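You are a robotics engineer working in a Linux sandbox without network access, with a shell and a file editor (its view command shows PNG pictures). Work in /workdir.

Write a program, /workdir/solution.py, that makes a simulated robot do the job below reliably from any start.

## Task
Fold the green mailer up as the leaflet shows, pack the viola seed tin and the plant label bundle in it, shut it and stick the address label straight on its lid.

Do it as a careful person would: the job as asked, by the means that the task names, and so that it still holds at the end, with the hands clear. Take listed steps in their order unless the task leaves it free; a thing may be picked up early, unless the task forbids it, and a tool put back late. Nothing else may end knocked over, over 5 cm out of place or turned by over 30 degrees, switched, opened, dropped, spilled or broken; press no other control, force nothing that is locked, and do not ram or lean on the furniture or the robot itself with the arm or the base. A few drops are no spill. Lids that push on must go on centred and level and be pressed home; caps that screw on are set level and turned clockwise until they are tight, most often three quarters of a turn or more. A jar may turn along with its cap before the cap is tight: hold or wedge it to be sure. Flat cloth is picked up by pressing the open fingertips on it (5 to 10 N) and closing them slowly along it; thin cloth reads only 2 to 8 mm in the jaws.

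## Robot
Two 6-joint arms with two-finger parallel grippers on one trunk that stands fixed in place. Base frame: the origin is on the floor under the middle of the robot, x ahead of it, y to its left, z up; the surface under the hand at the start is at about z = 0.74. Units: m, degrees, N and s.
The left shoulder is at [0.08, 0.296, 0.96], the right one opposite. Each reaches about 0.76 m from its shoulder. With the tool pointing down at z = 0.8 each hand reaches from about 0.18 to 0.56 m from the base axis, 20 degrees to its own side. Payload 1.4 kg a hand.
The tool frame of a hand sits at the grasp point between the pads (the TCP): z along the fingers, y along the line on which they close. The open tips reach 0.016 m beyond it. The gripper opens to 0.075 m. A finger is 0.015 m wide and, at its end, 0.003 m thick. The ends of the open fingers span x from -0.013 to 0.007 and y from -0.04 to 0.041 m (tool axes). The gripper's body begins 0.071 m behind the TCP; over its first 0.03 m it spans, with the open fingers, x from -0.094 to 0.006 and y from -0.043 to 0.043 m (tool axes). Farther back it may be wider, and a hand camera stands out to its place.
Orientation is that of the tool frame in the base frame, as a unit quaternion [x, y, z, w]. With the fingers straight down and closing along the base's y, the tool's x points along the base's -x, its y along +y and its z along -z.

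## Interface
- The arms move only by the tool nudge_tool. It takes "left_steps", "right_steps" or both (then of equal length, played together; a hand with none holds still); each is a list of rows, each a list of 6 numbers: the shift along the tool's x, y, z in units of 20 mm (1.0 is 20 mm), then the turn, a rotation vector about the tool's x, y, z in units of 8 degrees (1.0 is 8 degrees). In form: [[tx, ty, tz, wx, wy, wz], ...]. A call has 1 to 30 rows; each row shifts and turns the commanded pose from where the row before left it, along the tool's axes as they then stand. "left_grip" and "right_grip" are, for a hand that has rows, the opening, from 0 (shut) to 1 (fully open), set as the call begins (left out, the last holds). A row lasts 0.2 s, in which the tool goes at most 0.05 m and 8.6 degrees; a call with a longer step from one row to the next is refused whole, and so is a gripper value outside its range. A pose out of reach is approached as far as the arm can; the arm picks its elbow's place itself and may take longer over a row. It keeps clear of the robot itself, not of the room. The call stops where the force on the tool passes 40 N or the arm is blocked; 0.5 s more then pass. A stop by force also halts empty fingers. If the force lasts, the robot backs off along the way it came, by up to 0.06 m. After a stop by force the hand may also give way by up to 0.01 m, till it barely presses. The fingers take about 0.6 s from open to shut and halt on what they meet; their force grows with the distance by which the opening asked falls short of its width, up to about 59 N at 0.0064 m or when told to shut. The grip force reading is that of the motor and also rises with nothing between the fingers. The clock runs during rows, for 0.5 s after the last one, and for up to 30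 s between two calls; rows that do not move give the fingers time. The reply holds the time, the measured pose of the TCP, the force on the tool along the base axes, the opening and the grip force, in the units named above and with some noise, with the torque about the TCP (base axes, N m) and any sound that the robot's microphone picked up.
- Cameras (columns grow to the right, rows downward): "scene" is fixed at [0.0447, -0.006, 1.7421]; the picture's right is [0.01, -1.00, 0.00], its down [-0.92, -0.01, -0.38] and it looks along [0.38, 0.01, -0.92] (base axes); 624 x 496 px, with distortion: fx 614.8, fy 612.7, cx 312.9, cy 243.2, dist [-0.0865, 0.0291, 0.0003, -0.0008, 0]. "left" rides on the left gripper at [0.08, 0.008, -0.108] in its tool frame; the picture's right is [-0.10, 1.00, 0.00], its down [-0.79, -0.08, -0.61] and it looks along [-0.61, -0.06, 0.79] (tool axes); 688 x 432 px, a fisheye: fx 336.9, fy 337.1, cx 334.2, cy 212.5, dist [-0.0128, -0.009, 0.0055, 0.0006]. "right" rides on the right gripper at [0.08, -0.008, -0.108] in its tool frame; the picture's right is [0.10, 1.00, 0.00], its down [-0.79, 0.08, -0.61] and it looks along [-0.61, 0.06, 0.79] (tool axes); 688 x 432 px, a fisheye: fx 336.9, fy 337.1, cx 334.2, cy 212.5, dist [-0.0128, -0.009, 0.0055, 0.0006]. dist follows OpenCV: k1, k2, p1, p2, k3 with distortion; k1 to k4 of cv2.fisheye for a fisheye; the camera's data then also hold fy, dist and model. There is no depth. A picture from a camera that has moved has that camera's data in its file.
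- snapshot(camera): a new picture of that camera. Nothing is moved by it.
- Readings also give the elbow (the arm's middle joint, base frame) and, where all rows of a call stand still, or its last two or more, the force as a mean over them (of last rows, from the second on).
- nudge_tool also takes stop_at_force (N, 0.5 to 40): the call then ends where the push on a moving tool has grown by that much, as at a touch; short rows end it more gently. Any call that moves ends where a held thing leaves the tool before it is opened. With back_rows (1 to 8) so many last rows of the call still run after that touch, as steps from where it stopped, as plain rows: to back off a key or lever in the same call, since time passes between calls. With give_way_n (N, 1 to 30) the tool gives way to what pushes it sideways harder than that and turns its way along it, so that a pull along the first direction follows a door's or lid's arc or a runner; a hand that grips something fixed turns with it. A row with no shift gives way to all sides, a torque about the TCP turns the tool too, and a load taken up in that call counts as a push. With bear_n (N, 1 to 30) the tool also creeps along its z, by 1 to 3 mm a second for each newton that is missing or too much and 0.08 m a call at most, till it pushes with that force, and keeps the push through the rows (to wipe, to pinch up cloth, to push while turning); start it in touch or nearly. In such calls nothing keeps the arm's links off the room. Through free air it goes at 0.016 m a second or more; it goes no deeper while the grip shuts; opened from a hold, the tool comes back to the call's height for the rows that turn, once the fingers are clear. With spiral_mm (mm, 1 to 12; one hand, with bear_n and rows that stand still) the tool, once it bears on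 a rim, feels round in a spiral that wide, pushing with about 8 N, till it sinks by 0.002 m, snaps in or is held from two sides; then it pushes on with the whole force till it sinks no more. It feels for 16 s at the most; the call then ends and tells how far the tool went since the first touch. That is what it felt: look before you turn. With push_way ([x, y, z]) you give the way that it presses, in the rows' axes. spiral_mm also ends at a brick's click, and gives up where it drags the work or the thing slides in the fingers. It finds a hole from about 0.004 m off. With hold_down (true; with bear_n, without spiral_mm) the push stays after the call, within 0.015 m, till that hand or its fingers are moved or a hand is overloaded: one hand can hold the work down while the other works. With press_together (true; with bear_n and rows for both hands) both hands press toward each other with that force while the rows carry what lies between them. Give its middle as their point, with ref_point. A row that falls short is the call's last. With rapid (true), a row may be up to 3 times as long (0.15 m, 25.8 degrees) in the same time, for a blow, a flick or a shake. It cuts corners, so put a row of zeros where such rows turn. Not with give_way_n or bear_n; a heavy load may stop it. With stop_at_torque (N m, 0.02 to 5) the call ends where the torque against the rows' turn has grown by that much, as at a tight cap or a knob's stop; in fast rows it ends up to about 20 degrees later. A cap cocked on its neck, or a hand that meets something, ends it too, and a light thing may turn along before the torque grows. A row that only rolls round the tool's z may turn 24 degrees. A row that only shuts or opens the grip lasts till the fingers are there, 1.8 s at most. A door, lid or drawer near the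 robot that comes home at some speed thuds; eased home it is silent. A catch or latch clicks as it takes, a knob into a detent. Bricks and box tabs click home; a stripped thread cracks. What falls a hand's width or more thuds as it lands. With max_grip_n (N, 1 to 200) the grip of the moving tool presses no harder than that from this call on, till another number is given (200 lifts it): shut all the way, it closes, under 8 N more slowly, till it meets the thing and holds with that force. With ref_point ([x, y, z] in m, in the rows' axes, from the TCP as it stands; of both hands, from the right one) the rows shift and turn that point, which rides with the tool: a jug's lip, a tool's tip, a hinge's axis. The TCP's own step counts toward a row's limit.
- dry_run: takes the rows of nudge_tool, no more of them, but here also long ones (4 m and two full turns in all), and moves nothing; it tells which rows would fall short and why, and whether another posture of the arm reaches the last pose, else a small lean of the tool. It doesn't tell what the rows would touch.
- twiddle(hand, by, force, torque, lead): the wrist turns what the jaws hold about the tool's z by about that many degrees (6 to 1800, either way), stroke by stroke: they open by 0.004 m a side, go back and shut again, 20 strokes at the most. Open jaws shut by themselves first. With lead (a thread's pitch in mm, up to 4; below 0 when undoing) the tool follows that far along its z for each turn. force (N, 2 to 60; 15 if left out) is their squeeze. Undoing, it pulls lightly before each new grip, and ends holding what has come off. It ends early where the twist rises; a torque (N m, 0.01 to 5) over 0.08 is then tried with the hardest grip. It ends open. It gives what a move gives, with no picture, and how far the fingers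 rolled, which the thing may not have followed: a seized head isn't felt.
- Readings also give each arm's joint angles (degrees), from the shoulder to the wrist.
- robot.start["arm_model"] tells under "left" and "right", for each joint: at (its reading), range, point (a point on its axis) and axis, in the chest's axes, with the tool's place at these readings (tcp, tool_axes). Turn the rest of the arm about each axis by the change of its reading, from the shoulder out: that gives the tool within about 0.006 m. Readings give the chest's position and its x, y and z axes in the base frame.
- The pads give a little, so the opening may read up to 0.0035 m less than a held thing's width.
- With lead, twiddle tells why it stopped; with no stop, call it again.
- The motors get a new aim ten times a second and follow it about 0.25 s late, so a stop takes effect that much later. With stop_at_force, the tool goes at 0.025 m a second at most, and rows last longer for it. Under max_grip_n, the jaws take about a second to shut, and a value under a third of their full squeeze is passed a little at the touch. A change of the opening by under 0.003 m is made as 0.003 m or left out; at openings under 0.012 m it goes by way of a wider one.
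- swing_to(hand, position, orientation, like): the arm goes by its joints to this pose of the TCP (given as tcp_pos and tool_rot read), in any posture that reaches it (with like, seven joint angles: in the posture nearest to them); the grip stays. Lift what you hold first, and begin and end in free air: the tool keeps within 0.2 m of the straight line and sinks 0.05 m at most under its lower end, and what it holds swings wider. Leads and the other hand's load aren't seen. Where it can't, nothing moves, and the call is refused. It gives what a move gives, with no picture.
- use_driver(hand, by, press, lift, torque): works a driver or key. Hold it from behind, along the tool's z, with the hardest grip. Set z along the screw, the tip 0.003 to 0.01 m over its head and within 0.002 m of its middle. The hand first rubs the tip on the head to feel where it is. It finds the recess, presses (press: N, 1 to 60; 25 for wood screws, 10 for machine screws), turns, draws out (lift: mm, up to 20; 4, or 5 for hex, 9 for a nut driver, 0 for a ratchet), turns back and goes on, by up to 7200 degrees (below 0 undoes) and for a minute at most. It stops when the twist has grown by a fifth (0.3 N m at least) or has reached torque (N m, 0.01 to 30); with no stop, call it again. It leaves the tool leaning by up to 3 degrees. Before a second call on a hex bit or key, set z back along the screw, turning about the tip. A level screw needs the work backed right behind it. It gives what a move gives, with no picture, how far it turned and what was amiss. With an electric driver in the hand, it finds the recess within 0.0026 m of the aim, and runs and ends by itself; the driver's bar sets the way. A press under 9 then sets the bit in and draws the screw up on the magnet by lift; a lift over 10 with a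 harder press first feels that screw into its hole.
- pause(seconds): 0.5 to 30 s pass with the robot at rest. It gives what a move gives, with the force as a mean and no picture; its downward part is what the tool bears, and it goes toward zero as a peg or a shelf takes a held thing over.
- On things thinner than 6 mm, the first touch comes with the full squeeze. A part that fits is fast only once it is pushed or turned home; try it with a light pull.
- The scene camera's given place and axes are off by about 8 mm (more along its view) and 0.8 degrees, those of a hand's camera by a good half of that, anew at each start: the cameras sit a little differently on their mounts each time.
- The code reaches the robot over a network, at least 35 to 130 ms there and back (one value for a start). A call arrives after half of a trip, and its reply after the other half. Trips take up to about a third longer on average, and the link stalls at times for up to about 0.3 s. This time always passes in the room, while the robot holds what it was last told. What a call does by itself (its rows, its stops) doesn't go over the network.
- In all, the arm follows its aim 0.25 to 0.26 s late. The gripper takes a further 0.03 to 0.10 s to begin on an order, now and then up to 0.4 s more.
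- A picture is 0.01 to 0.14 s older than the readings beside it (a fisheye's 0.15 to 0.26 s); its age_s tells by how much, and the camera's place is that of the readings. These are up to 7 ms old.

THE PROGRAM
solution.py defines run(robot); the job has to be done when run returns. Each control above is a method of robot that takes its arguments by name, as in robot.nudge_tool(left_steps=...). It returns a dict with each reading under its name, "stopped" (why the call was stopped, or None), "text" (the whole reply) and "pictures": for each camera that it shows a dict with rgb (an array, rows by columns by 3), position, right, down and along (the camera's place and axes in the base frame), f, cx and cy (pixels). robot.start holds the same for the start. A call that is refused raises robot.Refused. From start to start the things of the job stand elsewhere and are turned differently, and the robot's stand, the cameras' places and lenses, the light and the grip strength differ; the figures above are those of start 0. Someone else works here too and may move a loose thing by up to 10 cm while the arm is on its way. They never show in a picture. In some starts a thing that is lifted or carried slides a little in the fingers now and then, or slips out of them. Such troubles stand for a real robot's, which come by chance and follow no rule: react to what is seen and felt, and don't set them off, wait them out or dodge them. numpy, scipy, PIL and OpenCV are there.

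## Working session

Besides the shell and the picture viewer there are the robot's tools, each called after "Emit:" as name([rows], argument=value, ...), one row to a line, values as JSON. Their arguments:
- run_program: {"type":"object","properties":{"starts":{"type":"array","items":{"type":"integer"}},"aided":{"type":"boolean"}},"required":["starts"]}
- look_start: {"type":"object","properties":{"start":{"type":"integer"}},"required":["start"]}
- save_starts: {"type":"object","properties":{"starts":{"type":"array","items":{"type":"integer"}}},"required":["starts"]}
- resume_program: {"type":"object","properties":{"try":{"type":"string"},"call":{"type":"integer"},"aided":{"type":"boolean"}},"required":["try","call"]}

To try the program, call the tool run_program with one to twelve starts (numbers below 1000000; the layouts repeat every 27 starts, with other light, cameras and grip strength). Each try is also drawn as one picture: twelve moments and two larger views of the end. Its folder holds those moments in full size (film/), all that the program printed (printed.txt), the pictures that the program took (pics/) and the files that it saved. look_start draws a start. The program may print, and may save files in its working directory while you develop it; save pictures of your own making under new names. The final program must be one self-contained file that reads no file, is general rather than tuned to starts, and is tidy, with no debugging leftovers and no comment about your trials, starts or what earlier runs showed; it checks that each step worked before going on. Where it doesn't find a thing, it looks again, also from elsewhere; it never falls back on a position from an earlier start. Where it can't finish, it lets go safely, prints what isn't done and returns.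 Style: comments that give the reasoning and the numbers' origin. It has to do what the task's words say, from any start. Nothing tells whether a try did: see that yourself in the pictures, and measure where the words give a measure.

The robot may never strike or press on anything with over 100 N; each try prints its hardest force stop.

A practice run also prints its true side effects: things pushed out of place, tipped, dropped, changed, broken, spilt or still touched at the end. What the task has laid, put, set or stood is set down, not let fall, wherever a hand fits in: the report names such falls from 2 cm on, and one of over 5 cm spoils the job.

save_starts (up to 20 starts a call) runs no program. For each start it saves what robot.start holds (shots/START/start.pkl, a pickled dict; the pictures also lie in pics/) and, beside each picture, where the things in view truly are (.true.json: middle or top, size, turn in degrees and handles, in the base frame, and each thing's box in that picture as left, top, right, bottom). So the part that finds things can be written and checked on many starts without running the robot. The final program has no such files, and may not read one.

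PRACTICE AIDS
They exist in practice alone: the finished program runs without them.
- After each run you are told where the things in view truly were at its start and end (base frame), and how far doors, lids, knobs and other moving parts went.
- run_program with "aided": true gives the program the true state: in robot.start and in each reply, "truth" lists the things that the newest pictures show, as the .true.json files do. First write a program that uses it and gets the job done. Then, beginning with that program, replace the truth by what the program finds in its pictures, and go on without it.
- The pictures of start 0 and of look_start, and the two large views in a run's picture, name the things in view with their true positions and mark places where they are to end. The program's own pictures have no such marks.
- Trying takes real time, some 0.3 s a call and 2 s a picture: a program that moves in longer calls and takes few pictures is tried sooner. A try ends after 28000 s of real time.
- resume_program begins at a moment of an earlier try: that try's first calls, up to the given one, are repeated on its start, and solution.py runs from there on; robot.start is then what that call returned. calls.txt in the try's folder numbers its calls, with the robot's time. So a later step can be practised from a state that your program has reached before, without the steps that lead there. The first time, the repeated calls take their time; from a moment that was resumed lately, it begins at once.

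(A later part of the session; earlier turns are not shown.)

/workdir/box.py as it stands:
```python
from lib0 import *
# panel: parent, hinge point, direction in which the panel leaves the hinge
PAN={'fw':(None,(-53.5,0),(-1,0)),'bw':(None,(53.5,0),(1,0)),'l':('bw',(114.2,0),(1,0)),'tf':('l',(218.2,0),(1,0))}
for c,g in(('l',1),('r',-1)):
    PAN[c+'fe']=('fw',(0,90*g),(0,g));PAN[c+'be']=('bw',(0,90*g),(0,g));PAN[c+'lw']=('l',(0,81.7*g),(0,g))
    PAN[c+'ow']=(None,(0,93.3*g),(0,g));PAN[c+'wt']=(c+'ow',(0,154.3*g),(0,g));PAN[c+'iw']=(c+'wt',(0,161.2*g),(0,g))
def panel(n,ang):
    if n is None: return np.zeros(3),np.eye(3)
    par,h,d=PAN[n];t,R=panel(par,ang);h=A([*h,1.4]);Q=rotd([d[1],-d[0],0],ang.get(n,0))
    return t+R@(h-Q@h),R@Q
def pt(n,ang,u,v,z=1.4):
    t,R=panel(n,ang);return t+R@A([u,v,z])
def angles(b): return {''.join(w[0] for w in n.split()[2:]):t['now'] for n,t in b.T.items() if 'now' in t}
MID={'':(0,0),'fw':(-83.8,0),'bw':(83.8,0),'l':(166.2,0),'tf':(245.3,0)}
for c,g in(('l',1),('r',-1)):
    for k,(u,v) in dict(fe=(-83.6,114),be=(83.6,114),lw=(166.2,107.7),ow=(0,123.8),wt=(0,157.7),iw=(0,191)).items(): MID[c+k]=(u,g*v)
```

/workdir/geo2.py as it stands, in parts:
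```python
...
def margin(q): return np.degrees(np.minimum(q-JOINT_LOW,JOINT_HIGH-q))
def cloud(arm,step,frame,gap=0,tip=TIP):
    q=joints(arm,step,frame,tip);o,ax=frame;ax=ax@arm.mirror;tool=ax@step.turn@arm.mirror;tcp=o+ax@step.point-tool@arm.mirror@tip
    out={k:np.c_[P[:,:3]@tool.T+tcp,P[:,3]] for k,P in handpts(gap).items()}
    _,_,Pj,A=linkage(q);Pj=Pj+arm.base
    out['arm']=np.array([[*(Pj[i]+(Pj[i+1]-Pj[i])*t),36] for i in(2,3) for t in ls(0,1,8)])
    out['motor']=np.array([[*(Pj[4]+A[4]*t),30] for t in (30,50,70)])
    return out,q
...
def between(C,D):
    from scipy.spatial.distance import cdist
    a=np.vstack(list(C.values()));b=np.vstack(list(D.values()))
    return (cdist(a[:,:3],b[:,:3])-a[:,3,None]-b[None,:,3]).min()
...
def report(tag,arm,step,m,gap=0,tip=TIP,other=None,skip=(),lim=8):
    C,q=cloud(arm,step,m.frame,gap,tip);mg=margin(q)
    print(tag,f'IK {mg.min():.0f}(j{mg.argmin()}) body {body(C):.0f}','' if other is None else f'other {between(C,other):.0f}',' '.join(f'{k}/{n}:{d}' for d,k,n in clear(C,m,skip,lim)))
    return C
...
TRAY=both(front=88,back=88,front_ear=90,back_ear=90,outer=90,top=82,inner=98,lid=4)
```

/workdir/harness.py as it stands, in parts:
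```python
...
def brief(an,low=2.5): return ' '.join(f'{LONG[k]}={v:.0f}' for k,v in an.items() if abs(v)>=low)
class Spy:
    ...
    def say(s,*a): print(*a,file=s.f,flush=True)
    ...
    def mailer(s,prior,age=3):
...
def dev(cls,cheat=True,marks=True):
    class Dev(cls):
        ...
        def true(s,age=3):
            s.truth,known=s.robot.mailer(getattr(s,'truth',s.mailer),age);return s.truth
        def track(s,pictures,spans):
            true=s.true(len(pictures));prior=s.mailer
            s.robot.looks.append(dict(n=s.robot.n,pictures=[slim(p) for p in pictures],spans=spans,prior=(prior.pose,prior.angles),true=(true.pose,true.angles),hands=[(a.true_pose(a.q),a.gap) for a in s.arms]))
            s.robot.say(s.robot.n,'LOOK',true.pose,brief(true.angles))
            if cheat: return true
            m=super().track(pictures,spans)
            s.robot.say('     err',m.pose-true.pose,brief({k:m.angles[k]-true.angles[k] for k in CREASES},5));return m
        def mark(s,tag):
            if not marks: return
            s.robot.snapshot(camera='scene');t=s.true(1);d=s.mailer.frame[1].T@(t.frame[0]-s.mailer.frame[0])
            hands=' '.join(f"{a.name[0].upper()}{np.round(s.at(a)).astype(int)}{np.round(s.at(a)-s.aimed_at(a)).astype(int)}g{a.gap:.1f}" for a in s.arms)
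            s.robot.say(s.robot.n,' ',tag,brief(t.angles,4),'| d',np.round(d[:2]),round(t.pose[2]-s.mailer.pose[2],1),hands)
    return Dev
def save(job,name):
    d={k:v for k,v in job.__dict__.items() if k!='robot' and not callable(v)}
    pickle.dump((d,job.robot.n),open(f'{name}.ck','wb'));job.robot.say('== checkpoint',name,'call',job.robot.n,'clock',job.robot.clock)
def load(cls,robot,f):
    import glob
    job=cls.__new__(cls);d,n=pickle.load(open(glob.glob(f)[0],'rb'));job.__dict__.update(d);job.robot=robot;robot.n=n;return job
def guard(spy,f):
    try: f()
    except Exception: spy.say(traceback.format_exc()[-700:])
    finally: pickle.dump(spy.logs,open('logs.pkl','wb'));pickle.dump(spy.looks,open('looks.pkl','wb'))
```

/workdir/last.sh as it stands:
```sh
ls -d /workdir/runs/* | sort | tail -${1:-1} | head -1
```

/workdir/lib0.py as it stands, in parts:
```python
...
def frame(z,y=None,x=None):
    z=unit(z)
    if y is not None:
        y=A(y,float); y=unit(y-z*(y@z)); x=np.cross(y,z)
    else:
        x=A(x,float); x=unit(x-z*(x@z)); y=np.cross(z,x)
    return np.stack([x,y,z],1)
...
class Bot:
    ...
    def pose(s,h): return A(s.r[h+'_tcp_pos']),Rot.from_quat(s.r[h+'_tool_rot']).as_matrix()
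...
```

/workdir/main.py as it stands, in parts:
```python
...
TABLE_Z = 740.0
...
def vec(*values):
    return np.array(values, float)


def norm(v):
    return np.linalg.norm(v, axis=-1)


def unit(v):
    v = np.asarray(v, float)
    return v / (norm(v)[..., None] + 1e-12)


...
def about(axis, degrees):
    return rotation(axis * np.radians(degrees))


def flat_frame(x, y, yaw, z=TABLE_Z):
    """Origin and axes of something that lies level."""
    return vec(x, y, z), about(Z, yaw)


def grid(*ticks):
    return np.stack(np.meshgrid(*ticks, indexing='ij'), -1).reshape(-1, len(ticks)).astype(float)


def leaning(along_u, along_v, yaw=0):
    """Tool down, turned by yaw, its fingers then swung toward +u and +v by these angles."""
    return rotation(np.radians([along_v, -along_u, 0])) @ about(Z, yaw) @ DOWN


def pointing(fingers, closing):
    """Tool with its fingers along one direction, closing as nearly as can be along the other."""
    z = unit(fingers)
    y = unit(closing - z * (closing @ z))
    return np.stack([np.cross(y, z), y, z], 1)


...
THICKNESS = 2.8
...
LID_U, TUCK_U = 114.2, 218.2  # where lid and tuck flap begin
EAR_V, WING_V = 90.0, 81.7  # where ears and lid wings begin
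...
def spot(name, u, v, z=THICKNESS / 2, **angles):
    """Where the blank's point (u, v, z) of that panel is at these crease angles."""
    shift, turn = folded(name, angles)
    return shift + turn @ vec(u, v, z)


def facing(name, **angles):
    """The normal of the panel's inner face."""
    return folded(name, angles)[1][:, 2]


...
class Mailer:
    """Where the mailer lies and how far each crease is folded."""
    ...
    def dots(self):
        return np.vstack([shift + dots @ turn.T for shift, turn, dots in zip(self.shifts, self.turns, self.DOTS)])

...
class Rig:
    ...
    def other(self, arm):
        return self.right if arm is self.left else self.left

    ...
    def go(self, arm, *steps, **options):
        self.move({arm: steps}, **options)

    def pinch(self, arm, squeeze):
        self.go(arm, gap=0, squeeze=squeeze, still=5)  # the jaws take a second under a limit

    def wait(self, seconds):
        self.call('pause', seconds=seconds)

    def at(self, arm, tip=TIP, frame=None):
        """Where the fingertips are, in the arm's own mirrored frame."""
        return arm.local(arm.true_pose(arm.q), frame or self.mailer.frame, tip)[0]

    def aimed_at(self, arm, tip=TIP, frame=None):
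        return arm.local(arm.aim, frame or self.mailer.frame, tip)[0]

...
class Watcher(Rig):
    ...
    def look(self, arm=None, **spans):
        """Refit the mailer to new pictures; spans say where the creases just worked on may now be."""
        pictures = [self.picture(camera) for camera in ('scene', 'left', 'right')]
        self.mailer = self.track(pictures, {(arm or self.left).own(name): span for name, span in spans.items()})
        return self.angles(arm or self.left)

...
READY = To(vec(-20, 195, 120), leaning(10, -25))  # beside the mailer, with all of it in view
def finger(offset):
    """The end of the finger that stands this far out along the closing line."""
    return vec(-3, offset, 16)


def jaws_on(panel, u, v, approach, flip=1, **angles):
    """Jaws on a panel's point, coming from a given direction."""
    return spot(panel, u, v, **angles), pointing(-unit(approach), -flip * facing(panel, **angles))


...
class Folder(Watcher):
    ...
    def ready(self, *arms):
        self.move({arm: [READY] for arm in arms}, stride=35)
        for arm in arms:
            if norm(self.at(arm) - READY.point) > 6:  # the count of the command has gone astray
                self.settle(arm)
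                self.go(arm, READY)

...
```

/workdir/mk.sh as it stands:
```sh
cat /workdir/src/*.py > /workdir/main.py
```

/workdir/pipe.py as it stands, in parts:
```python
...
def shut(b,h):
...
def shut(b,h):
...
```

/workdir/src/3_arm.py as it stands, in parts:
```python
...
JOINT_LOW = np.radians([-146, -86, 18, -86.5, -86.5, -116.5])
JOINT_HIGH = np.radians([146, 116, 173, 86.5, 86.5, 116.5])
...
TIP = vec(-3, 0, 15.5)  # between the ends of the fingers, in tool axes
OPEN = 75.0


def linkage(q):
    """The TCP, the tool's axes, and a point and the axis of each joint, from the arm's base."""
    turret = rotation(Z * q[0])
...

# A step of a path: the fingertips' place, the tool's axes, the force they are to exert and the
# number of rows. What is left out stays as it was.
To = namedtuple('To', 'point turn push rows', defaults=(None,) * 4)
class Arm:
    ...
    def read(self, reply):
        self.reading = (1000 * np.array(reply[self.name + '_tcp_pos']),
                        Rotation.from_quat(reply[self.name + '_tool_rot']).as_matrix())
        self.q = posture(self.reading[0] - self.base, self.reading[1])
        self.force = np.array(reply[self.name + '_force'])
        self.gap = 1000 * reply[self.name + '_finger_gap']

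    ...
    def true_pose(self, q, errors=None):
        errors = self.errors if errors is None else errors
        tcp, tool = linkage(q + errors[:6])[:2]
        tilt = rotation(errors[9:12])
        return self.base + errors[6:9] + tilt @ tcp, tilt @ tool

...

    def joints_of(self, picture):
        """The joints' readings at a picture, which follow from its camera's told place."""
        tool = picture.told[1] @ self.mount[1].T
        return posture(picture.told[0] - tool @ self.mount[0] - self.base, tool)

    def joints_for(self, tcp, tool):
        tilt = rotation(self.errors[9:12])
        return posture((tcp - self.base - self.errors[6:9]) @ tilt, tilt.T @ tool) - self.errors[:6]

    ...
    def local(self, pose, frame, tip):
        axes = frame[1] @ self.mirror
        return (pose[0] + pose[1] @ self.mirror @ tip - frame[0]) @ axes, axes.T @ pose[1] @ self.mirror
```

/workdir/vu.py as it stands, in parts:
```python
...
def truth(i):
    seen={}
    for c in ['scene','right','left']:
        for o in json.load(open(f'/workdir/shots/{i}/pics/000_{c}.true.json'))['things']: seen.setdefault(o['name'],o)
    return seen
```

```bash
cd /workdir && python - <<'E'
s=open('src/3_arm.py').read()
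s=s.replace('''OPEN = 75.0

''','''OPEN = 75.0
# The hand's bulk as balls, in tool axes with their radii: body, wrist and camera.
HAND_BALLS = np.array([[-65, 0, -95, 42], [-20, 0, -95, 42], [-44, 0, -160, 33], [88, 0, -118, 25]])

''',1)
s=s.replace('''    def joints_of(self, picture):''','''    def balls(self, q):
        """The hand's balls in the room, then those of the wrist's motor and of the forearm."""
        tcp, tool, points, axes = linkage(q + self.errors[:6])
        centres = [*(tcp + HAND_BALLS[:, :3] @ tool.T), points[4] + 70 * axes[4], *np.linspace(points[3], points[2], 4)]
        return self.base + centres, np.r_[HAND_BALLS[:, 3], 30, np.full(4, 36)]

    def joints_at(self, step, frame, tip=TIP):
        """The joints for a step of a path, whether or not they are within their range."""
        axes = frame[1] @ self.mirror
        tool = axes @ step.turn @ self.mirror
        return self.joints_for(frame[0] + axes @ step.point - tool @ self.mirror @ tip, tool)

    def joints_of(self, picture):''',1)
s=s.replace('''# A step of a path''','''def leeway(q):
    """Degrees from the nearest end of a joint's range."""
    return np.degrees(np.minimum(q - JOINT_LOW, JOINT_HIGH - q).min(-1))


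# A step of a path''',1)
open('src/3_arm.py','w').write(s)
E
cat > src/8_pack.py <<'E'
# ---------------------------------------------------------------------------- packing and shutting

Thing = namedtuple('Thing', 'name length width height')
TIN = Thing('viola seed tin', 85, 55, 17)
BUNDLE = Thing('plant label bundle', 120, 22, 16)

# The fingers thicken to 15 mm at the rim's height and the upright lid leaves the wrist little
# room. So the tin goes to the back with the hand leaning away from the lid, and the bundle before it.
BERTHS = {TIN: (vec(15, -10, 0), 14), BUNDLE: (vec(-27, -5, 0), -4)}
GRIP_HEIGHT = 7  # of the fingertips above the thing's underside
SIDE_HOLD = To(vec(-15, 89.5, 30), leaning(40, 0))


class Packer(Folder):
    """From the finished tray to the shut box."""

    def grip_side(self, arm, force=14):
        """Pinch a finished side wall and bear down on it."""
        self.go(arm, To(SIDE_HOLD.point + vec(-40, 0, 70), SIDE_HOLD.turn), gap=36, stride=30)
        self.go(arm, To(SIDE_HOLD.point + vec(-10, 0, 30)), SIDE_HOLD, stride=12, still=1)
        self.pinch(arm, 40)
        self.go(arm, To(push=-force * Z))

    def leave_side(self, arm):
        point = self.at(arm)
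        self.go(arm, To(point + 3 * Z, push=0, rows=3))
        self.go(arm, To(rows=2), To(vec(point[0] - 30, point[1], 95)), gap=30)

    def slide(self, arm, pose):
        """Move the tray by the side wall in this hand."""
        point, turn = arm.local(arm.true_pose(arm.q), self.mailer.frame, TIP)
        self.go(arm, To(point + 3 * Z, turn, 0, 3))
        self.mailer = Mailer(pose, self.mailer.angles)
        self.go(arm, To(point + 3 * Z, turn), stride=15, still=1)

    def grip_for(self, frame):
        """The most nearly upright grip across a thing that is in reach and clear of the mailer."""
        arm, card = self.left, self.mailer.dots()
        options = []
        for pitch, roll, flip in grid((0, 10, 20, 35), (0, -12, 12, -24, 24), (0, 180)):
            turn = about(Z, flip) @ about(X, roll) @ leaning(pitch, 0)
            q = arm.joints_at(To(GRIP_HEIGHT * Z, turn), frame)
            centres, radii = arm.balls(q)
            room = (norm(centres[:, None] - card).min(1) - radii).min()
            cost = pitch + 1.2 * abs(roll) + 5 * max(0, 14 - leeway(q)) + 3 * max(0, 15 - room) - leeway(q) / 10
            options.append((cost, pitch, turn))
        return min(options, key=lambda option: option[0])[1:]

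    def pick(self, thing, frame):
        arm = self.left
        pitch, turn = self.grip_for(frame)
        gap = min(OPEN, thing.width + 22)
        self.go(arm, To(GRIP_HEIGHT * Z - 90 * turn[:, 2], turn), frame=frame, gap=gap, stride=35, still=1)
        self.mark('over')
        # With a sideways lean, one open finger hangs lower than the other.
        low = max(GRIP_HEIGHT, 2 + gap / 2 * abs(turn[2, 1]))
        self.go(arm, To(low * Z - 25 * turn[:, 2]), To(low * Z, rows=4), frame=frame, still=1)
        self.go(arm, To(GRIP_HEIGHT * Z, rows=3), frame=frame, gap=0, squeeze=25, still=4)
        self.mark('gripped')
        return pitch

    def stow(self, thing, pitch):
        arm, (berth, lean) = self.left, BERTHS[thing]
        turn = about(Y, -lean) @ leaning(0, -pitch, -90)
        # The lower edge of the tilted thing meets the floor first.
        seat = berth + (THICKNESS + GRIP_HEIGHT + thing.width / 2 * abs(np.sin(np.radians(lean)))) * Z
        above = seat - 75 * about(Y, -lean) @ -Z
        start = self.at(arm)
        # Round the lid's wing, which stands out to v = 134.
        route = [To(start + 78 * Z)] + [To(vec(min(start[0], 130), 215, 85))] * bool(start[0] > 20 and start[1] < 260)
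        self.go(arm, *route, To(vec(-10, 205, 85), turn), To(above), carrying=True, stride=25, still=1)
        self.mark('above')
        self.go(arm, To(0.2 * above + 0.8 * seat), To(seat - 1 * Z, rows=4), carrying=True, stride=10, still=1)
        self.mark('seated')
        self.go(arm, gap=arm.gap + 6, still=3)
        self.mark('open')
        self.go(arm, To(above), stride=12)
        self.go(arm, To(vec(-20, 150, 110)))

    def fold_tuck(self, arm, farthest=145):
        """Pinched from the side and rolled over its crease; a push would only shut the lid."""
        now, approach = self.angles(arm), unit(vec(0.02, 1, 0.25))

        def on_tuck(angle, away=0):
            point, turn = jaws_on('tuck', TUCK_U + 33, 55, approach, -1, back=now['back'], lid=now['lid'], tuck=angle)
            return To(point + away * approach, turn)

        halfway = To(vec(20, 180, 230), pointing(-unit(vec(0, 1, 1.2)), -X))
        self.go(arm, halfway, on_tuck(now['tuck'], 60), gap=40, stride=30)
        self.go(arm, on_tuck(now['tuck']), stride=12, still=1)
        self.pinch(arm, 40)
        self.mark('pinched')
        self.go(arm, *[on_tuck(a) for a in np.linspace(10, 100, 10)], still=1)
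        self.mark('100')
        self.go(arm, *[on_tuck(a) for a in np.linspace(100, farthest, 6)[1:]], still=1)
        self.mark('top')
        self.wait(15)
        self.go(arm, *[on_tuck(a) for a in np.linspace(farthest, 0.58 * farthest, 7)[1:]])
        self.go(arm, To(rows=2), on_tuck(0.58 * farthest, 60), gap=26)
        self.go(arm, halfway._replace(point=vec(0, 200, 190)), READY, stride=30)
        self.look(arm, lid=(-10, 25), tuck=(0, 100))

    def fold_wing(self, arm):
        now = self.angles(arm)

        def behind(angle, share=1.0, off=4):
            # The lid gives some degrees under the push.
            angles = dict(back=now['back'], lid=now['lid'] + 4 * share * np.cos(np.radians(angle)), wing=angle)
            return To(spot('wing', 166, WING_V + 40, -off, **angles), leaning(np.interp(angle, (0, 150), (-5, 38)), -50),
                      4 * share * facing('wing', **angles))

        start, clear = behind(min(0, now['wing']), 0, 16), behind(85, 0, 20).point
        self.go(arm, To(vec(10, 200, 140), start.turn), To(start.point + vec(0, 45, 30)), start, gap=0)
        self.go(arm, *[behind(a) for a in np.linspace(8, 158, 16)], still=1)
        self.mark('wing')
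        self.wait(15)
        self.go(arm, *[behind(a, (a - 90) / 70) for a in np.linspace(158, 90, 5)], To(clear, push=0), To(clear + vec(-10, 70, 30)),
                READY)
        self.look(arm, lid=(-10, 25), wing=(0, 120))

    def tuck_in(self, arm):
        """The flap only clears the front wall when bent beyond 106 degrees. One fingertip presses on
        it and so brings the lid down; the other then comes on the lid, and the fork holds the corner bent."""
        now = self.angles(arm)

        def on_tuck(lid, tuck, lean, force=0, off=0, rows=None):
            return To(spot('tuck', TUCK_U + 25, 10, -off, back=now['back'], lid=lid, tuck=tuck), leaning(lean, -10, -90),
                      -force * Z, rows)

        def front(gap):
            return vec(3, -gap / 2 - 1, 16)

        lid, tuck = now['lid'], now['tuck']
        self.go(arm, To(vec(0, 170, 220), leaning(6, -10, -90)), on_tuck(lid, tuck, 6, off=35), on_tuck(lid, tuck, 6, off=8),
                tip=front(40), gap=40, stride=30)
        self.go(arm, on_tuck(lid, tuck, 6, rows=2), on_tuck(lid, max(tuck, 88), 6, 3, rows=2), on_tuck(lid + 2, 100, 6, 6, rows=2),
                on_tuck(lid + 7, 108, 6, 8.5, rows=2), tip=front(40), still=1)
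        self.mark('press')
        self.go(arm, on_tuck(max(20, lid + 10), 108, 6, 7, rows=2), on_tuck(32, 103, 6, 5, rows=2), on_tuck(43, 100, 8, 4, rows=2),
                tip=front(40), still=1)
        self.mark('43')
        self.go(arm, on_tuck(48, 120, 17, 3.5, rows=3), tip=front(28), gap=28, still=2)
        self.mark('fork')
        self.go(arm, on_tuck(60, 120, 26, 3, rows=3), tip=front(28), still=1)
        self.mark('60')
        self.go(arm, on_tuck(74, 118, 34, 3, rows=3), tip=front(28), still=1)
        self.mark('in')
        self.go(arm, To(self.at(arm) + vec(-3, 0, 8), push=0, rows=3), gap=55, still=1)
        self.go(arm, To(self.aimed_at(arm) + vec(-10, 0, 70)), READY)
        self.look(arm, lid=(0, 92), tuck=(60, 130))

    def press_lid(self, arm):
        """The flap's friction on the front wall then keeps it shut."""
        def on_lid(lid, force=0, off=0, rows=None):
            return To(spot('lid', TUCK_U - 20, 10, -off, back=90, lid=lid), leaning(8, -5), -force * Z, rows)

        lid = self.angles(arm)['lid'] + self.angles(arm)['back'] - 90
        self.go(arm, on_lid(lid, off=50), on_lid(lid, off=8), gap=0)
        self.go(arm, on_lid(90, 3, rows=6), on_lid(90, 10, rows=3), still=1)
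        self.mark('pressed')
        self.wait(10)
        self.go(arm, on_lid(90), on_lid(90, off=60), READY)
        self.look(arm, lid=(60, 95), tuck=(70, 110))


E
sh mk.sh
python - <<'E'
s=open('/workdir/harness.py').read()
s=s.replace('''        def mark(s,tag):''','''        def true_frame(s,name,z=TABLE_Z):
            t=s.robot.T[name];c=np.array(t['centre'])*1000
            return flat_frame(c[0],c[1],t['yaw']+(0 if t['size'][0]>t['size'][1] else 90),z)
        def tell(s,*names):
            o,ax=s.true().frame
            for n in names:
                t=s.robot.T[n];s.robot.say('     ',n,(np.array(t['centre'])*1000-o)@ax,'yaw',round(t['yaw']-s.truth.pose[2],1),'tilt',t['tilt'],'age',s.robot.n-s.robot.age[n])
        def changed(s,an):
            old=getattr(s,'said',{});new={k:v for k,v in an.items() if abs(v-old.get(k,0))>=2.5};s.said={**old,**new}
            return brief(new,0)
        def mark(s,tag):''')
s=s.replace("s.robot.say(s.robot.n,'LOOK',true.pose,brief(true.angles))","s.robot.say(s.robot.n,'LOOK',true.pose,s.changed(true.angles))").replace("tag,brief(t.angles,4),","tag,s.changed(t.angles),")
s=s.replace('''for a in s.arms)
            s.robot.say(s.robot.n,' ',tag''','''for a in s.arms if s.at(a)[1]<185 or s.at(a)[2]<100)
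            s.robot.say(s.robot.n,' ',tag''')
open('/workdir/harness.py','w').write(s)
E
cat > solution.py <<'E'
import sys;sys.path.insert(0,'/workdir')
from harness import *
def run(robot):
    spy=Spy(robot)
    def f():
        j=load(dev(Packer),spy,'/workdir/runs/086*/side2.ck');L,R=j.arms
        j.leave_side(L);j.ready(L);j.look()
        j.slide(R,(390,10,22));j.leave_side(R);j.ready(R);j.look();save(j,'packpose')
        for th in (TIN,BUNDLE):
            j.stow(th,j.pick(th,j.true_frame(th.name)));j.ready(L);j.look();j.tell(th.name)
        j.tell(TIN.name);save(j,'packed')
    guard(spy,f)
E
```

```text
(no output)
```

Emit:
resume_program(try="086_start18", call=323, aided=true)

```text
start 18: the program ran to its end; ended at 623 s after 38 calls; force stops 0; side effects: sp bundle was dropped, not set down; plant label bundle was let fall 7 cm into its place; picture: runs/087_start18/film.png
truly, at the start (base frame, m): green mailer middle [0.361, 0.026, 0.741], turned -80.0 degrees; viola seed tin middle [0.336, 0.333, 0.748], turned -84.0 degrees; green mailer inside top [0.365, 0.027, 0.743], turned -80.0 degrees; plant label bundle middle [0.573, 0.271, 0.748], turned 88.0 degrees; address label middle [0.583, -0.3, 0.815], turned -84.0 degrees; green mailer left inner wall middle [0.327, 0.214, 0.741], turned to 0.0 degrees (shut 90.0, open 0.0); green mailer left wall top middle [0.333, 0.182, 0.741], turned to 0.0 degrees (shut 90.0, open 0.0); green mailer left outer wall middle [0.339, 0.148, 0.741], turned to -0.0 degrees (shut 90.0, open 0.0); green mailer left front ear middle [0.259, 0.123, 0.741], turned to -0.0 degrees (shut 90.0, open 0.0); green mailer left back ear middle [0.422, 0.152, 0.741], turned to 0.0 degrees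 (shut 90.0, open 0.0); green mailer right front ear middle [0.3, -0.1, 0.741], turned to -0.0 degrees (shut 90.0, open 0.0); green mailer front wall middle [0.278, 0.011, 0.741], turned to 0.0 degrees (shut 90.0, open 0.0); green mailer right outer wall middle [0.383, -0.096, 0.741], turned to -0.0 degrees (shut 90.0, open 0.0); green mailer right wall top middle [0.389, -0.129, 0.741], turned to 0.0 degrees (shut 90.0, open 0.0); green mailer right inner wall middle [0.395, -0.162, 0.741], turned to 0.0 degrees (shut 90.0, open 0.0); green mailer left lid wing middle [0.506, 0.158, 0.741], turned to 0.0 degrees (shut 90.0, open 0.0)
truly, at the end (base frame, m): green mailer middle [0.39, 0.01, 0.741], turned -67.0 degrees; viola seed tin middle [0.406, 0.008, 0.751], turned -67.0 degrees; green mailer inside top [0.394, 0.012, 0.743], turned -67.0 degrees; plant label bundle middle [0.314, 0.206, 0.748], turned -36.0 degrees; address label middle [0.583, -0.3, 0.815], turned -84.0 degrees; green mailer left lid wing middle [0.399, 0.127, 0.855], turned to -4.4 degrees (shut 90.0, open 0.0); green mailer right lid wing middle [0.479, -0.065, 0.855], turned to -0.7 degrees (shut 90.0, open 0.0); green mailer left wall top middle [0.355, 0.093, 0.803], turned to 81.2 degrees (shut 90.0, open 0.0); green mailer right wall top middle [0.426, -0.073, 0.803], turned to 84.1 degrees (shut 90.0, open 0.0); green mailer left outer wall middle [0.353, 0.096, 0.772], turned to 89.6 degrees (shut 90.0, open 0.0); green mailer left back ear middle [0.383, 0.105, 0.771], turned to 89.5 degrees (shut 90.0, open 0.0); green mailer left inner wall middle [0.356, 0.09, 0.774], turned to 98.0 degrees (shut 90.0, open 0.0); green mailer right outer wall middle [0.427, -0.076, 0.772],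 turned to 89.6 degrees (shut 90.0, open 0.0); green mailer right inner wall middle [0.424, -0.069, 0.773], turned to 95.2 degrees (shut 90.0, open 0.0); green mailer lid middle [0.438, 0.031, 0.854], turned to 3.5 degrees (shut 90.0, open 0.0); green mailer tuck flap middle [0.435, 0.029, 0.933], turned to 0.2 degrees (shut 90.0, open 0.0)
truly, parts that move: green mailer left inner wall turns from 90 (shut) to 0 (open) degrees: 0 at the start, -0.3 to 110.6 on the way, 98 at the end; green mailer left wall top turns from 90 (shut) to 0 (open) degrees: 0 at the start, -0.3 to 97.8 on the way, 81.2 at the end; green mailer left outer wall turns from 90 (shut) to 0 (open) degrees: -0 at the start, -0 to 90.4 on the way, 89.6 at the end; green mailer left front ear turns from 90 (shut) to 0 (open) degrees: -0 at the start, -0 to 90.5 on the way, 89.5 at the end; green mailer left back ear turns from 90 (shut) to 0 (open) degrees: 0 at the start, 0 to 89.5 on the way, 89.5 at the end; green mailer right front ear turns from 90 (shut) to 0 (open) degrees: -0 at the start, -0 to 100.1 on the way, 89.5 at the end; green mailer front wall turns from 90 (shut) to 0 (open) degrees: 0 at the start, 0 to 92.6 on the way, 89.1 at the end; green mailer right outer wall turns from 90 (shut) to 0 (open) degrees: -0 at the start, -0.1 to 90.5 on the way, 89.6 at the end
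```

```bash
cd /workdir && cat $(sh last.sh)/log.txt
```

```text
329 LOOK [385.6  29.9   7.2] fw=89 bw=89 l=5 lfe=90 rfe=90 lbe=90 rbe=90 llw=-4 low=90 row=90 lwt=81 rwt=84 liw=99 riw=96
337 LOOK [389.2   9.4  23.6] 
== checkpoint packpose call 337 clock 576.8
339   over  | d [0. 0.] -0.0 L[ 79 319  95][-1  1 -2]g75.1
342   gripped  | d [-0.  0.] 0.3 L[ 80 319   6][-1  1 -1]g54.4
344   above  | d [-0.  0.] 0.1 L[ -5 -10  87][-2  0 -2]g54.4
346   seated  | d [ 0. -0.] -0.0 L[14 -9 17][-1  1  1]g54.4
348   open  | d [1. 0.] -0.4 L[15 -9 16][0 1 1]g60.5
354 LOOK [390.3  10.1  23.1] 
      viola seed tin [13.6 -8.1 11. ] yaw -90.1 tilt 0 age 0
356   over  | d [-0. -0.] -0.1 L[271 169 100][0 0 3]g44.5
359   gripped  | d [-0. -0.] -0.1 L[271 169   3][ 0  1 -4]g21.4
  ! 361 stopped in row 5 (left hand): the held thing left the tool; the commanded pose is now the measured one
;j.tell(th.name)
    ~~~~~~^^^^^^^^^^^^^^^^^^^^^^^^^^^^^^^^^^^^^
  File "/workdir/main.py", line 1226, in stow
    self.go(arm, *route, To(vec(-10, 205, 85), turn), To(above), carrying=True, stride=25, still=1)
    ~~~~~~~^^^^^^^^^^^^^^^^^^^^^^^^^^^^^^^^^^^^^^^^^^^^^^^^^^^^^^^^^^^^^^^^^^^^^^^^^^^^^^^^^^^^^^^^
  File "/workdir/main.py", line 682, in go
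    self.move({arm: steps}, **options)
    ~~~~~~~~~^^^^^^^^^^^^^^^^^^^^^^^^^
  File "/workdir/main.py", line 649, in move
    raise (Lost if 'left the tool' in reply['text'] else Trouble)(f'a move stopped: {stop}')
main.Lost: a move stopped: stopped in row 5 (left hand): the held thing left the tool; the commanded pose is now the measured one
```

View /workdir/runs/087_start18/film.png

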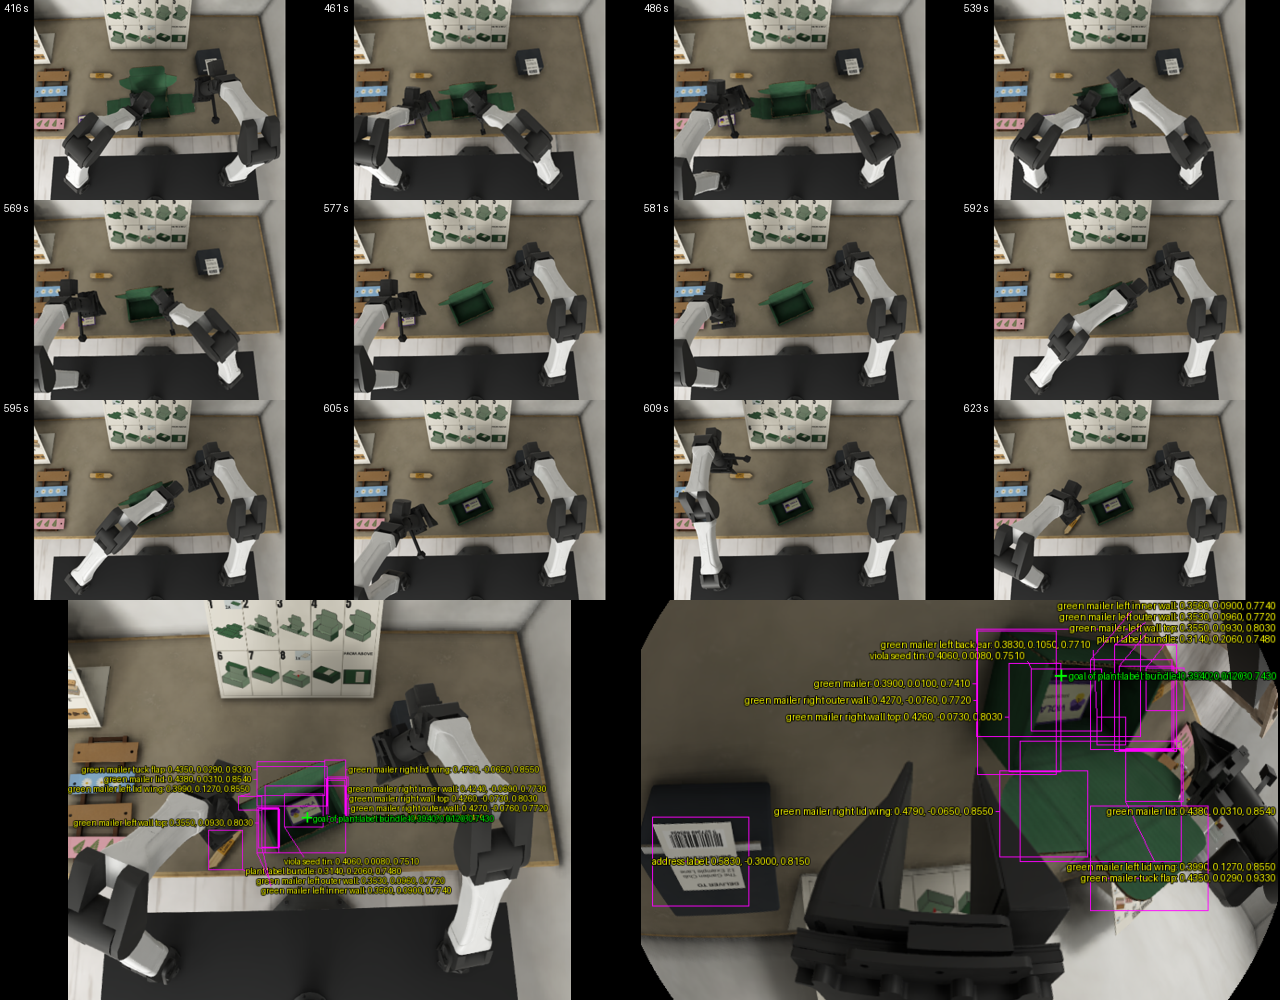

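```bash
cd /workdir && cat $(sh last.sh)/printed.txt | tail -5; python - <<'E'
import pickle
L=pickle.load(open('/workdir/runs/087_start18/logs.pkl','rb'))
for n,k,r,i in L[-4:]:
    print(i,n,{a:(len(b) if isinstance(b,list) else b) for a,b in k.items()},r.get('clock'),r.get('left_tcp_pos'),r.get('left_finger_gap'),r.get('left_grip_force'),r.get('left_force'))
print(L[-1][2]['text'][:700])
E
```

```text
358 nudge_tool {'left_grip': 0.0, 'max_grip_n': 25, 'left_steps': 7} 614.4 [0.5708, 0.2736, 0.7547] 0.0214 22.8 [2.8, 0.5, 2.4]
359 snapshot {'camera': 'scene'} None None None None None
360 nudge_tool {'left_steps': 30} 621.2 [0.3359, 0.2187, 0.8421] 0.0211 22.2 [0.4, -0.1, -0.6]
361 nudge_tool {'left_steps': 17} 623.3 [0.3135, 0.2079, 0.8428] 0.0 44.9 [0.1, 0.0, 0.0]
clock: 623.3
left_tcp_pos: [0.3135, 0.2079, 0.8428]
left_tool_rot: [0.417, 0.909, -0.015, -0.025]
left_force: [0.1, 0.0, 0.0]
left_wrist_torque: [0.04, 0.01, 0.04]
left_finger_gap: 0.0
left_grip_force: 44.9
left_joint angles: [23.0, 18.6, 0.0, 115.9, 48.4, 88.3, -26.2]
left_elbow: [0.156, 0.259, 1.2102]
right_tcp_pos: [0.4436, -0.1841, 0.8759]
right_tool_rot: [-0.169, 0.954, 0.245, 0.045]
right_force: [-1.8, -0.7, -1.0]
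right_wrist_torque: [0.05, -0.05, 0.01]
right_finger_gap: 0.0299
right_grip_force: 0.0
right_joint angles: [6.6, 37.2, 0.0, 82.1, 57.0, 61.4, -12.6]
right_elbow: [0.238, -0.279, 1.1701]
left joints allow a turn about the tool's z of: [90.0, -150.0]
chest position: [-0.0001, -
```

```bash
cd /workdir && cat > solution.py <<'E'
import sys;sys.path.insert(0,'/workdir')
from harness import *
def run(robot):
    spy=Spy(robot)
    def f():
        j=load(dev(Packer),spy,'/workdir/runs/087*/packpose.ck');L,R=j.arms
        j.look()
        for th in (TIN,BUNDLE):
            for i in range(3):
                try: j.stow(th,j.pick(th,j.true_frame(th.name)));break
                except Lost: spy.say('lost',spy.clock,j.at(L))
                finally: j.ready(L);j.look();j.tell(th.name)
        j.tell(TIN.name);save(j,'packed')
    guard(spy,f)
E
```

```text
(no output)
```

Emit:
resume_program(try="087_start18", call=337, aided=true)

```text
start 18: the program ran to its end; ended at 638 s after 38 calls; force stops 0; side effects: none; picture: runs/088_start18/film.png
truly, at the start (base frame, m): green mailer middle [0.361, 0.026, 0.741], turned -80.0 degrees; viola seed tin middle [0.336, 0.333, 0.748], turned -84.0 degrees; green mailer inside top [0.365, 0.027, 0.743], turned -80.0 degrees; plant label bundle middle [0.573, 0.271, 0.748], turned 88.0 degrees; address label middle [0.583, -0.3, 0.815], turned -84.0 degrees; green mailer left inner wall middle [0.327, 0.214, 0.741], turned to 0.0 degrees (shut 90.0, open 0.0); green mailer left wall top middle [0.333, 0.182, 0.741], turned to 0.0 degrees (shut 90.0, open 0.0); green mailer left outer wall middle [0.339, 0.148, 0.741], turned to -0.0 degrees (shut 90.0, open 0.0); green mailer left front ear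 middle [0.259, 0.123, 0.741], turned to -0.0 degrees (shut 90.0, open 0.0); green mailer left back ear middle [0.422, 0.152, 0.741], turned to 0.0 degrees (shut 90.0, open 0.0); green mailer right front ear middle [0.3, -0.1, 0.741], turned to -0.0 degrees (shut 90.0, open 0.0); green mailer front wall middle [0.278, 0.011, 0.741], turned to 0.0 degrees (shut 90.0, open 0.0); green mailer right outer wall middle [0.383, -0.096, 0.741], turned to -0.0 degrees (shut 90.0, open 0.0); green mailer right wall top middle [0.389, -0.129, 0.741], turned to 0.0 degrees (shut 90.0, open 0.0); green mailer right inner wall middle [0.395, -0.162, 0.741], turned to 0.0 degrees (shut 90.0, open 0.0); green mailer left lid wing middle [0.506, 0.158, 0.741], turned to 0.0 degrees (shut 90.0, open 0.0)
truly, at the end (base frame, m): green mailer middle [0.39, 0.01, 0.741], turned -67.0 degrees; viola seed tin middle [0.407, 0.008, 0.751], turned -66.0 degrees; green mailer inside top [0.394, 0.012, 0.743], turned -67.0 degrees; plant label bundle middle [0.363, 0.0, 0.754], turned -68.0 degrees; address label middle [0.583, -0.3, 0.815], turned -84.0 degrees; green mailer right lid wing middle [0.479, -0.065, 0.855], turned to -0.6 degrees (shut 90.0, open 0.0); green mailer left lid wing middle [0.398, 0.127, 0.855], turned to -4.4 degrees (shut 90.0, open 0.0); green mailer right wall top middle [0.426, -0.073, 0.803], turned to 84.1 degrees (shut 90.0, open 0.0); green mailer left wall top middle [0.355, 0.093, 0.803], turned to 81.2 degrees (shut 90.0, open 0.0); green mailer right outer wall middle [0.427, -0.076, 0.772], turned to 89.6 degrees (shut 90.0, open 0.0); green mailer right inner wall middle [0.424, -0.069, 0.773], turned to 95.2 degrees (shut 90.0, open 0.0); green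 mailer left outer wall middle [0.353, 0.096, 0.772], turned to 89.6 degrees (shut 90.0, open 0.0); green mailer left inner wall middle [0.356, 0.089, 0.774], turned to 98.0 degrees (shut 90.0, open 0.0); green mailer lid middle [0.438, 0.031, 0.854], turned to 3.4 degrees (shut 90.0, open 0.0); green mailer tuck flap middle [0.435, 0.029, 0.933], turned to 0.2 degrees (shut 90.0, open 0.0); green mailer front wall middle [0.341, -0.011, 0.772], turned to 89.2 degrees (shut 90.0, open 0.0)
truly, parts that move: green mailer left inner wall turns from 90 (shut) to 0 (open) degrees: 0 at the start, 0 to 99 on the way, 98 at the end; green mailer left wall top turns from 90 (shut) to 0 (open) degrees: 0 at the start, 0 to 81.5 on the way, 81.2 at the end; green mailer left outer wall turns from 90 (shut) to 0 (open) degrees: -0 at the start, -0 to 90.3 on the way, 89.6 at the end; green mailer left front ear turns from 90 (shut) to 0 (open) degrees: -0 at the start, -0 to 89.8 on the way, 89.5 at the end; green mailer left back ear turns from 90 (shut) to 0 (open) degrees: 0 at the start, 0 to 89.5 on the way, 89.5 at the end; green mailer right front ear turns from 90 (shut) to 0 (open) degrees: -0 at the start, -0 to 89.5 on the way, 89.5 at the end; green mailer front wall turns from 90 (shut) to 0 (open) degrees: 0 at the start, 0 to 89.2 on the way, 89.2 at the end; green mailer right outer wall turns from 90 (shut) to 0 (open) degrees: -0 at the start, -0 to 89.9 on the way, 89.6 at the end
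```

```bash
cd /workdir && cat $(sh last.sh)/log.txt
```

```text
340 LOOK [389.1   9.4  23.6] 
342   over  | d [0. 0.] -0.0 L[ 80 318  96][-1  1 -1]g75.1
345   gripped  | d [-0.  0.] 0.2 L[ 81 318   7][0 1 0]g54.4
347   above  | d [-0.  0.] 0.1 L[ -5 -10  88][-2  0 -1]g54.4
349   seated  | d [ 0. -0.] -0.0 L[13 -9 17][-2  1  2]g54.4
351   open  | d [1. 0.] -0.4 L[14 -9 15][-1  1 -1]g60.5
357 LOOK [390.3  10.   23.2] 
      viola seed tin [13.3 -9.  11. ] yaw -89.2 tilt 0 age 0
359   over  | d [0. 0.] -0.1 L[270 169  98][-1  1  1]g44.5
362   gripped  | d [0. 0.] -0.1 L[270 169   3][-1  1 -4]g21.8
365   above  | d [0. 0.] -0.1 L[-23  -5  85][-1  0  0]g21.8
367   seated  | d [0. 0.] 0.1 L[-26  -6  21][ 1 -1 11]g21.8
369   open  | d [0. 0.] 0.1 L[-27  -6  21][ 0 -1 12]g27.5
375 LOOK [390.2  10.1  23.2] 
      plant label bundle [-29.    1.5  14. ] yaw -91.2 tilt 90 age 0
      viola seed tin [14.6 -8.5 11. ] yaw -89.2 tilt 0 age 0
== checkpoint packed call 375 clock 637.7
```

```bash
cd /workdir && cat > reh.py <<'E'
"dev: collect the poses of a stage without a robot"
from geo2 import *
import main
def rehearse(cls,angles,f):
    class Reh(cls):
        def __init__(s):
            s.left,s.right=s.arms=LA,RA;s.mailer=Mailer((390,0,0),angles);s.poses=[];s.last={a:(READY.point,READY.turn,TIP) for a in s.arms};s.gaps={a:40 for a in s.arms};s.sounds=''
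        def move(s,paths,frame=None,tip=TIP,gap=None,**k):
            for a,steps in paths.items():
                if gap is not None: s.gaps[a]=gap
                for st in steps:
                    p0,R0,t0=s.last[a];p=p0+R0@(tip-t0) if st.point is None else st.point;R=R0 if st.turn is None else st.turn
                    s.last[a]=(p,R,tip);s.poses.append((a,To(p,R),tip,s.gaps[a]))
        def at(s,a,tip=TIP,frame=None): p0,R0,t0=s.last[a];return p0+R0@(tip-t0)
        aimed_at=at
        def look(s,*a,**k): pass
        def wait(s,t): pass
        def settle(s,a): pass
    j=Reh();f(j,LA,RA);return j.poses
def worst(poses,pose):
    fr=flat_frame(*pose);Q=np.array([a.joints_at(st,fr,tip) for a,st,tip,g in poses]);M=margin(Q);i=M.min(1).argmin()
    return M.min(),i,M[i].argmin()
def table(tag,poses,xs=(330,370,410,450),ys=(-60,0,60),yaws=(-15,0,15)):
    print(tag)
    for yaw in yaws: print(f'  yaw{yaw:4d} '+' | '.join(' '.join(f'{worst(poses,(x,y,yaw))[0]:4.0f}' for x in xs) for y in ys),' worst at centre',worst(poses,(390,0,yaw))[1:])
E
cat > g20.py <<'E'
from reh import *
P=rehearse(Packer,TRAY,lambda j,L,R:j.fold_tuck(L));table('tuck',P)
m=Mailer((390,0,0),TRAY)
H=report('holder',RA,SIDE_HOLD,m,9,skip=['outer_r','inner_r','top_r','front_ear_r','back_ear_r'],lim=20)
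print([round(between(cloud(a,st,m.frame,g,tip)[0],H)) for a,st,tip,g in P])
A=dict(TRAY,tuck=80)
P=rehearse(Packer,A,lambda j,L,R:j.fold_wing(L));table('wing',P)
print([round(between(cloud(a,st,m.frame,g,tip)[0],H)) for a,st,tip,g in P])
A=dict(A,wing=97,wing_r=97)
report('holder',RA,SIDE_HOLD,Mailer((390,0,0),A),36,skip=['outer_r','inner_r','top_r','front_ear_r','back_ear_r'],lim=20)
report('holder up',RA,To(SIDE_HOLD.point+vec(-40,0,70),SIDE_HOLD.turn),Mailer((390,0,0),A),36,lim=20)
report('holder up',RA,To(SIDE_HOLD.point+vec(-10,0,30),SIDE_HOLD.turn),Mailer((390,0,0),A),36,lim=20)
table('side',rehearse(Packer,A,lambda j,L,R:j.grip_side(L)))
table('tuckin',rehearse(Packer,A,lambda j,L,R:j.tuck_in(L)))
E
python g20.py
```

```text
tuck
  yaw -15   11    7   -7  -34 |   -4  -14  -36  -44 |  -19  -29  -48  -53  worst at centre (np.int64(1), np.int64(3))
  yaw   0  -26  -23  -20  -17 |   -5   -2    1    4 |   10    7    2   -4  worst at centre (np.int64(2), np.int64(5))
  yaw  15  -44  -42  -41  -39 |  -35  -33  -32  -30 |  -14  -14  -14  -15  worst at centre (np.int64(2), np.int64(5))
holder IK 39(j2) body 44  finger/front:2
[199, 152, 105, 114, 110, 107, 105, 104, 103, 102, 101, 100, 100, 100, 101, 102, 103, 104, 103, 102, 101, 100, 100, 100, 99, 146, 219, 210]
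wing
  yaw -15    7  -13  -50  -90 |   -1  -20  -51  -91 |  -10  -26  -56  -96  worst at centre (np.int64(1), np.int64(2))
  yaw   0   27   31   22    7 |   20   21   12  -10 |   15    9   -0  -17  worst at centre (np.int64(1), np.int64(3))
  yaw  15   11   19   27   36 |   12   20   28   36 |    6   15   24   26  worst at centre (np.int64(25), np.int64(2))
[240, 219, 180, 174, 172, 169, 165, 160, 155, 149, 142, 135, 128, 121, 115, 110, 106, 103, 102, 102, 105, 112, 122, 133, 153, 216, 210]
holder IK 39(j2) body 44  finger/front:2 body/tuck:10 body/wing_r:13 finger/wing_r:15
holder up IK 38(j2) body 5  
holder up IK 38(j2) body 34  body/tuck:13 finger/front:13 tip/outer_r:13 tip/top_r:13 finger/outer_r:14 finger/top_r:14 tip/inner_r:14 finger/inner_r:15 tip/front:16 tip/front_ear_r:16 finger/front_ear_r:19
side
  yaw -15   37   42   48   55 |   26   31   38   46 |   17   23   30   38  worst at centre (np.int64(0), np.int64(2))
  yaw   0   43   48   53   58 |   30   35   40   47 |   18   25   30   38  worst at centre (np.int64(0), np.int64(2))
  yaw  15   33   41   48   50 |   37   41   47   52 |   23   29   35   43  worst at centre (np.int64(2), np.int64(2))
tuckin
  yaw -15    1  -19  -43  -69 |   14    7  -10  -37 |   16   13    7  -10  worst at centre (np.int64(1), np.int64(3))
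  yaw   0    5  -14  -38  -64 |   16    9   -7  -32 |   19   16   10   -8  worst at centre (np.int64(1), np.int64(3))
  yaw  15    8   -9  -32  -58 |   17   12   -0  -27 |   21   18   12   -1  worst at centre (np.int64(1), np.int64(3))
```

```bash
cd /workdir && python - <<'E'
s=open('src/8_pack.py').read()
s=s.replace('''        self.go(arm, halfway, on_tuck(now['tuck'], 60), gap=40, stride=30)
        self.go(arm, on_tuck(now['tuck']), stride=12, still=1)
        self.pinch(arm, 40)
        self.mark('pinched')
        self.go(arm, *[on_tuck(a) for a in np.linspace(10, 100, 10)], still=1)''','''        # The wrist's roll ends short of an unfolded flap, so the jaws begin 20 degrees on.
        first = max(20, now['tuck'])
        self.go(arm, halfway, on_tuck(now['tuck'], 60)._replace(turn=on_tuck(first).turn), gap=44, stride=30)
        self.go(arm, To(on_tuck(now['tuck']).point), stride=12, still=1)
        self.go(arm, on_tuck(first)._replace(rows=4), gap=0, squeeze=40, still=3)
        self.mark('pinched')
        self.go(arm, *[on_tuck(a) for a in np.linspace(first, 100, 9)[1:]], still=1)''')
s=s.replace('''        self.mark('open')
        self.go(arm, To(above), stride=12)''','''        self.mark('open')
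        if thing is TIN:  # it now lies under the rear finger, and the front one can push it home
            self.go(arm, To(vec(-4, berth[1], 13), rows=4), tip=finger(-21), gap=42, still=1)
            self.mark('pushed')
            self.go(arm, To(vec(-10, berth[1], 16)), tip=finger(-21))
        self.go(arm, To(above), stride=12)''').replace("BUNDLE: (vec(-27, -5, 0), -4)","BUNDLE: (vec(-25, -5, 0), -3)")
open('src/8_pack.py','w').write(s)
E
sh mk.sh
cat > solution.py <<'E'
import sys;sys.path.insert(0,'/workdir')
from harness import *
def run(robot):
    spy=Spy(robot)
    def f():
        j=load(dev(Packer),spy,'/workdir/runs/087*/packpose.ck');L,R=j.arms
        j.look()
        for th in (TIN,BUNDLE):
            for i in range(3):
                try: j.stow(th,j.pick(th,j.true_frame(th.name)));break
                except Lost: spy.say('lost',spy.clock,j.at(L))
                finally: j.ready(L);j.look();j.tell(th.name)
        j.tell(TIN.name);save(j,'packed')
        j.grip_side(R,0);j.slide(R,(370,30,0));j.go(R,To(push=-14*Z));j.look();save(j,'held')
        j.fold_tuck(L);save(j,'tucked');j.fold_wing(L);j.leave_side(R);j.ready(R);j.look()
        j.grip_side(L);j.look();j.fold_wing(R);j.leave_side(L);j.ready(L);j.look();save(j,'winged')
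        j.tuck_in(L);save(j,'in');j.press_lid(L);save(j,'shut')
    guard(spy,f)
E
```

```text
(no output)
```

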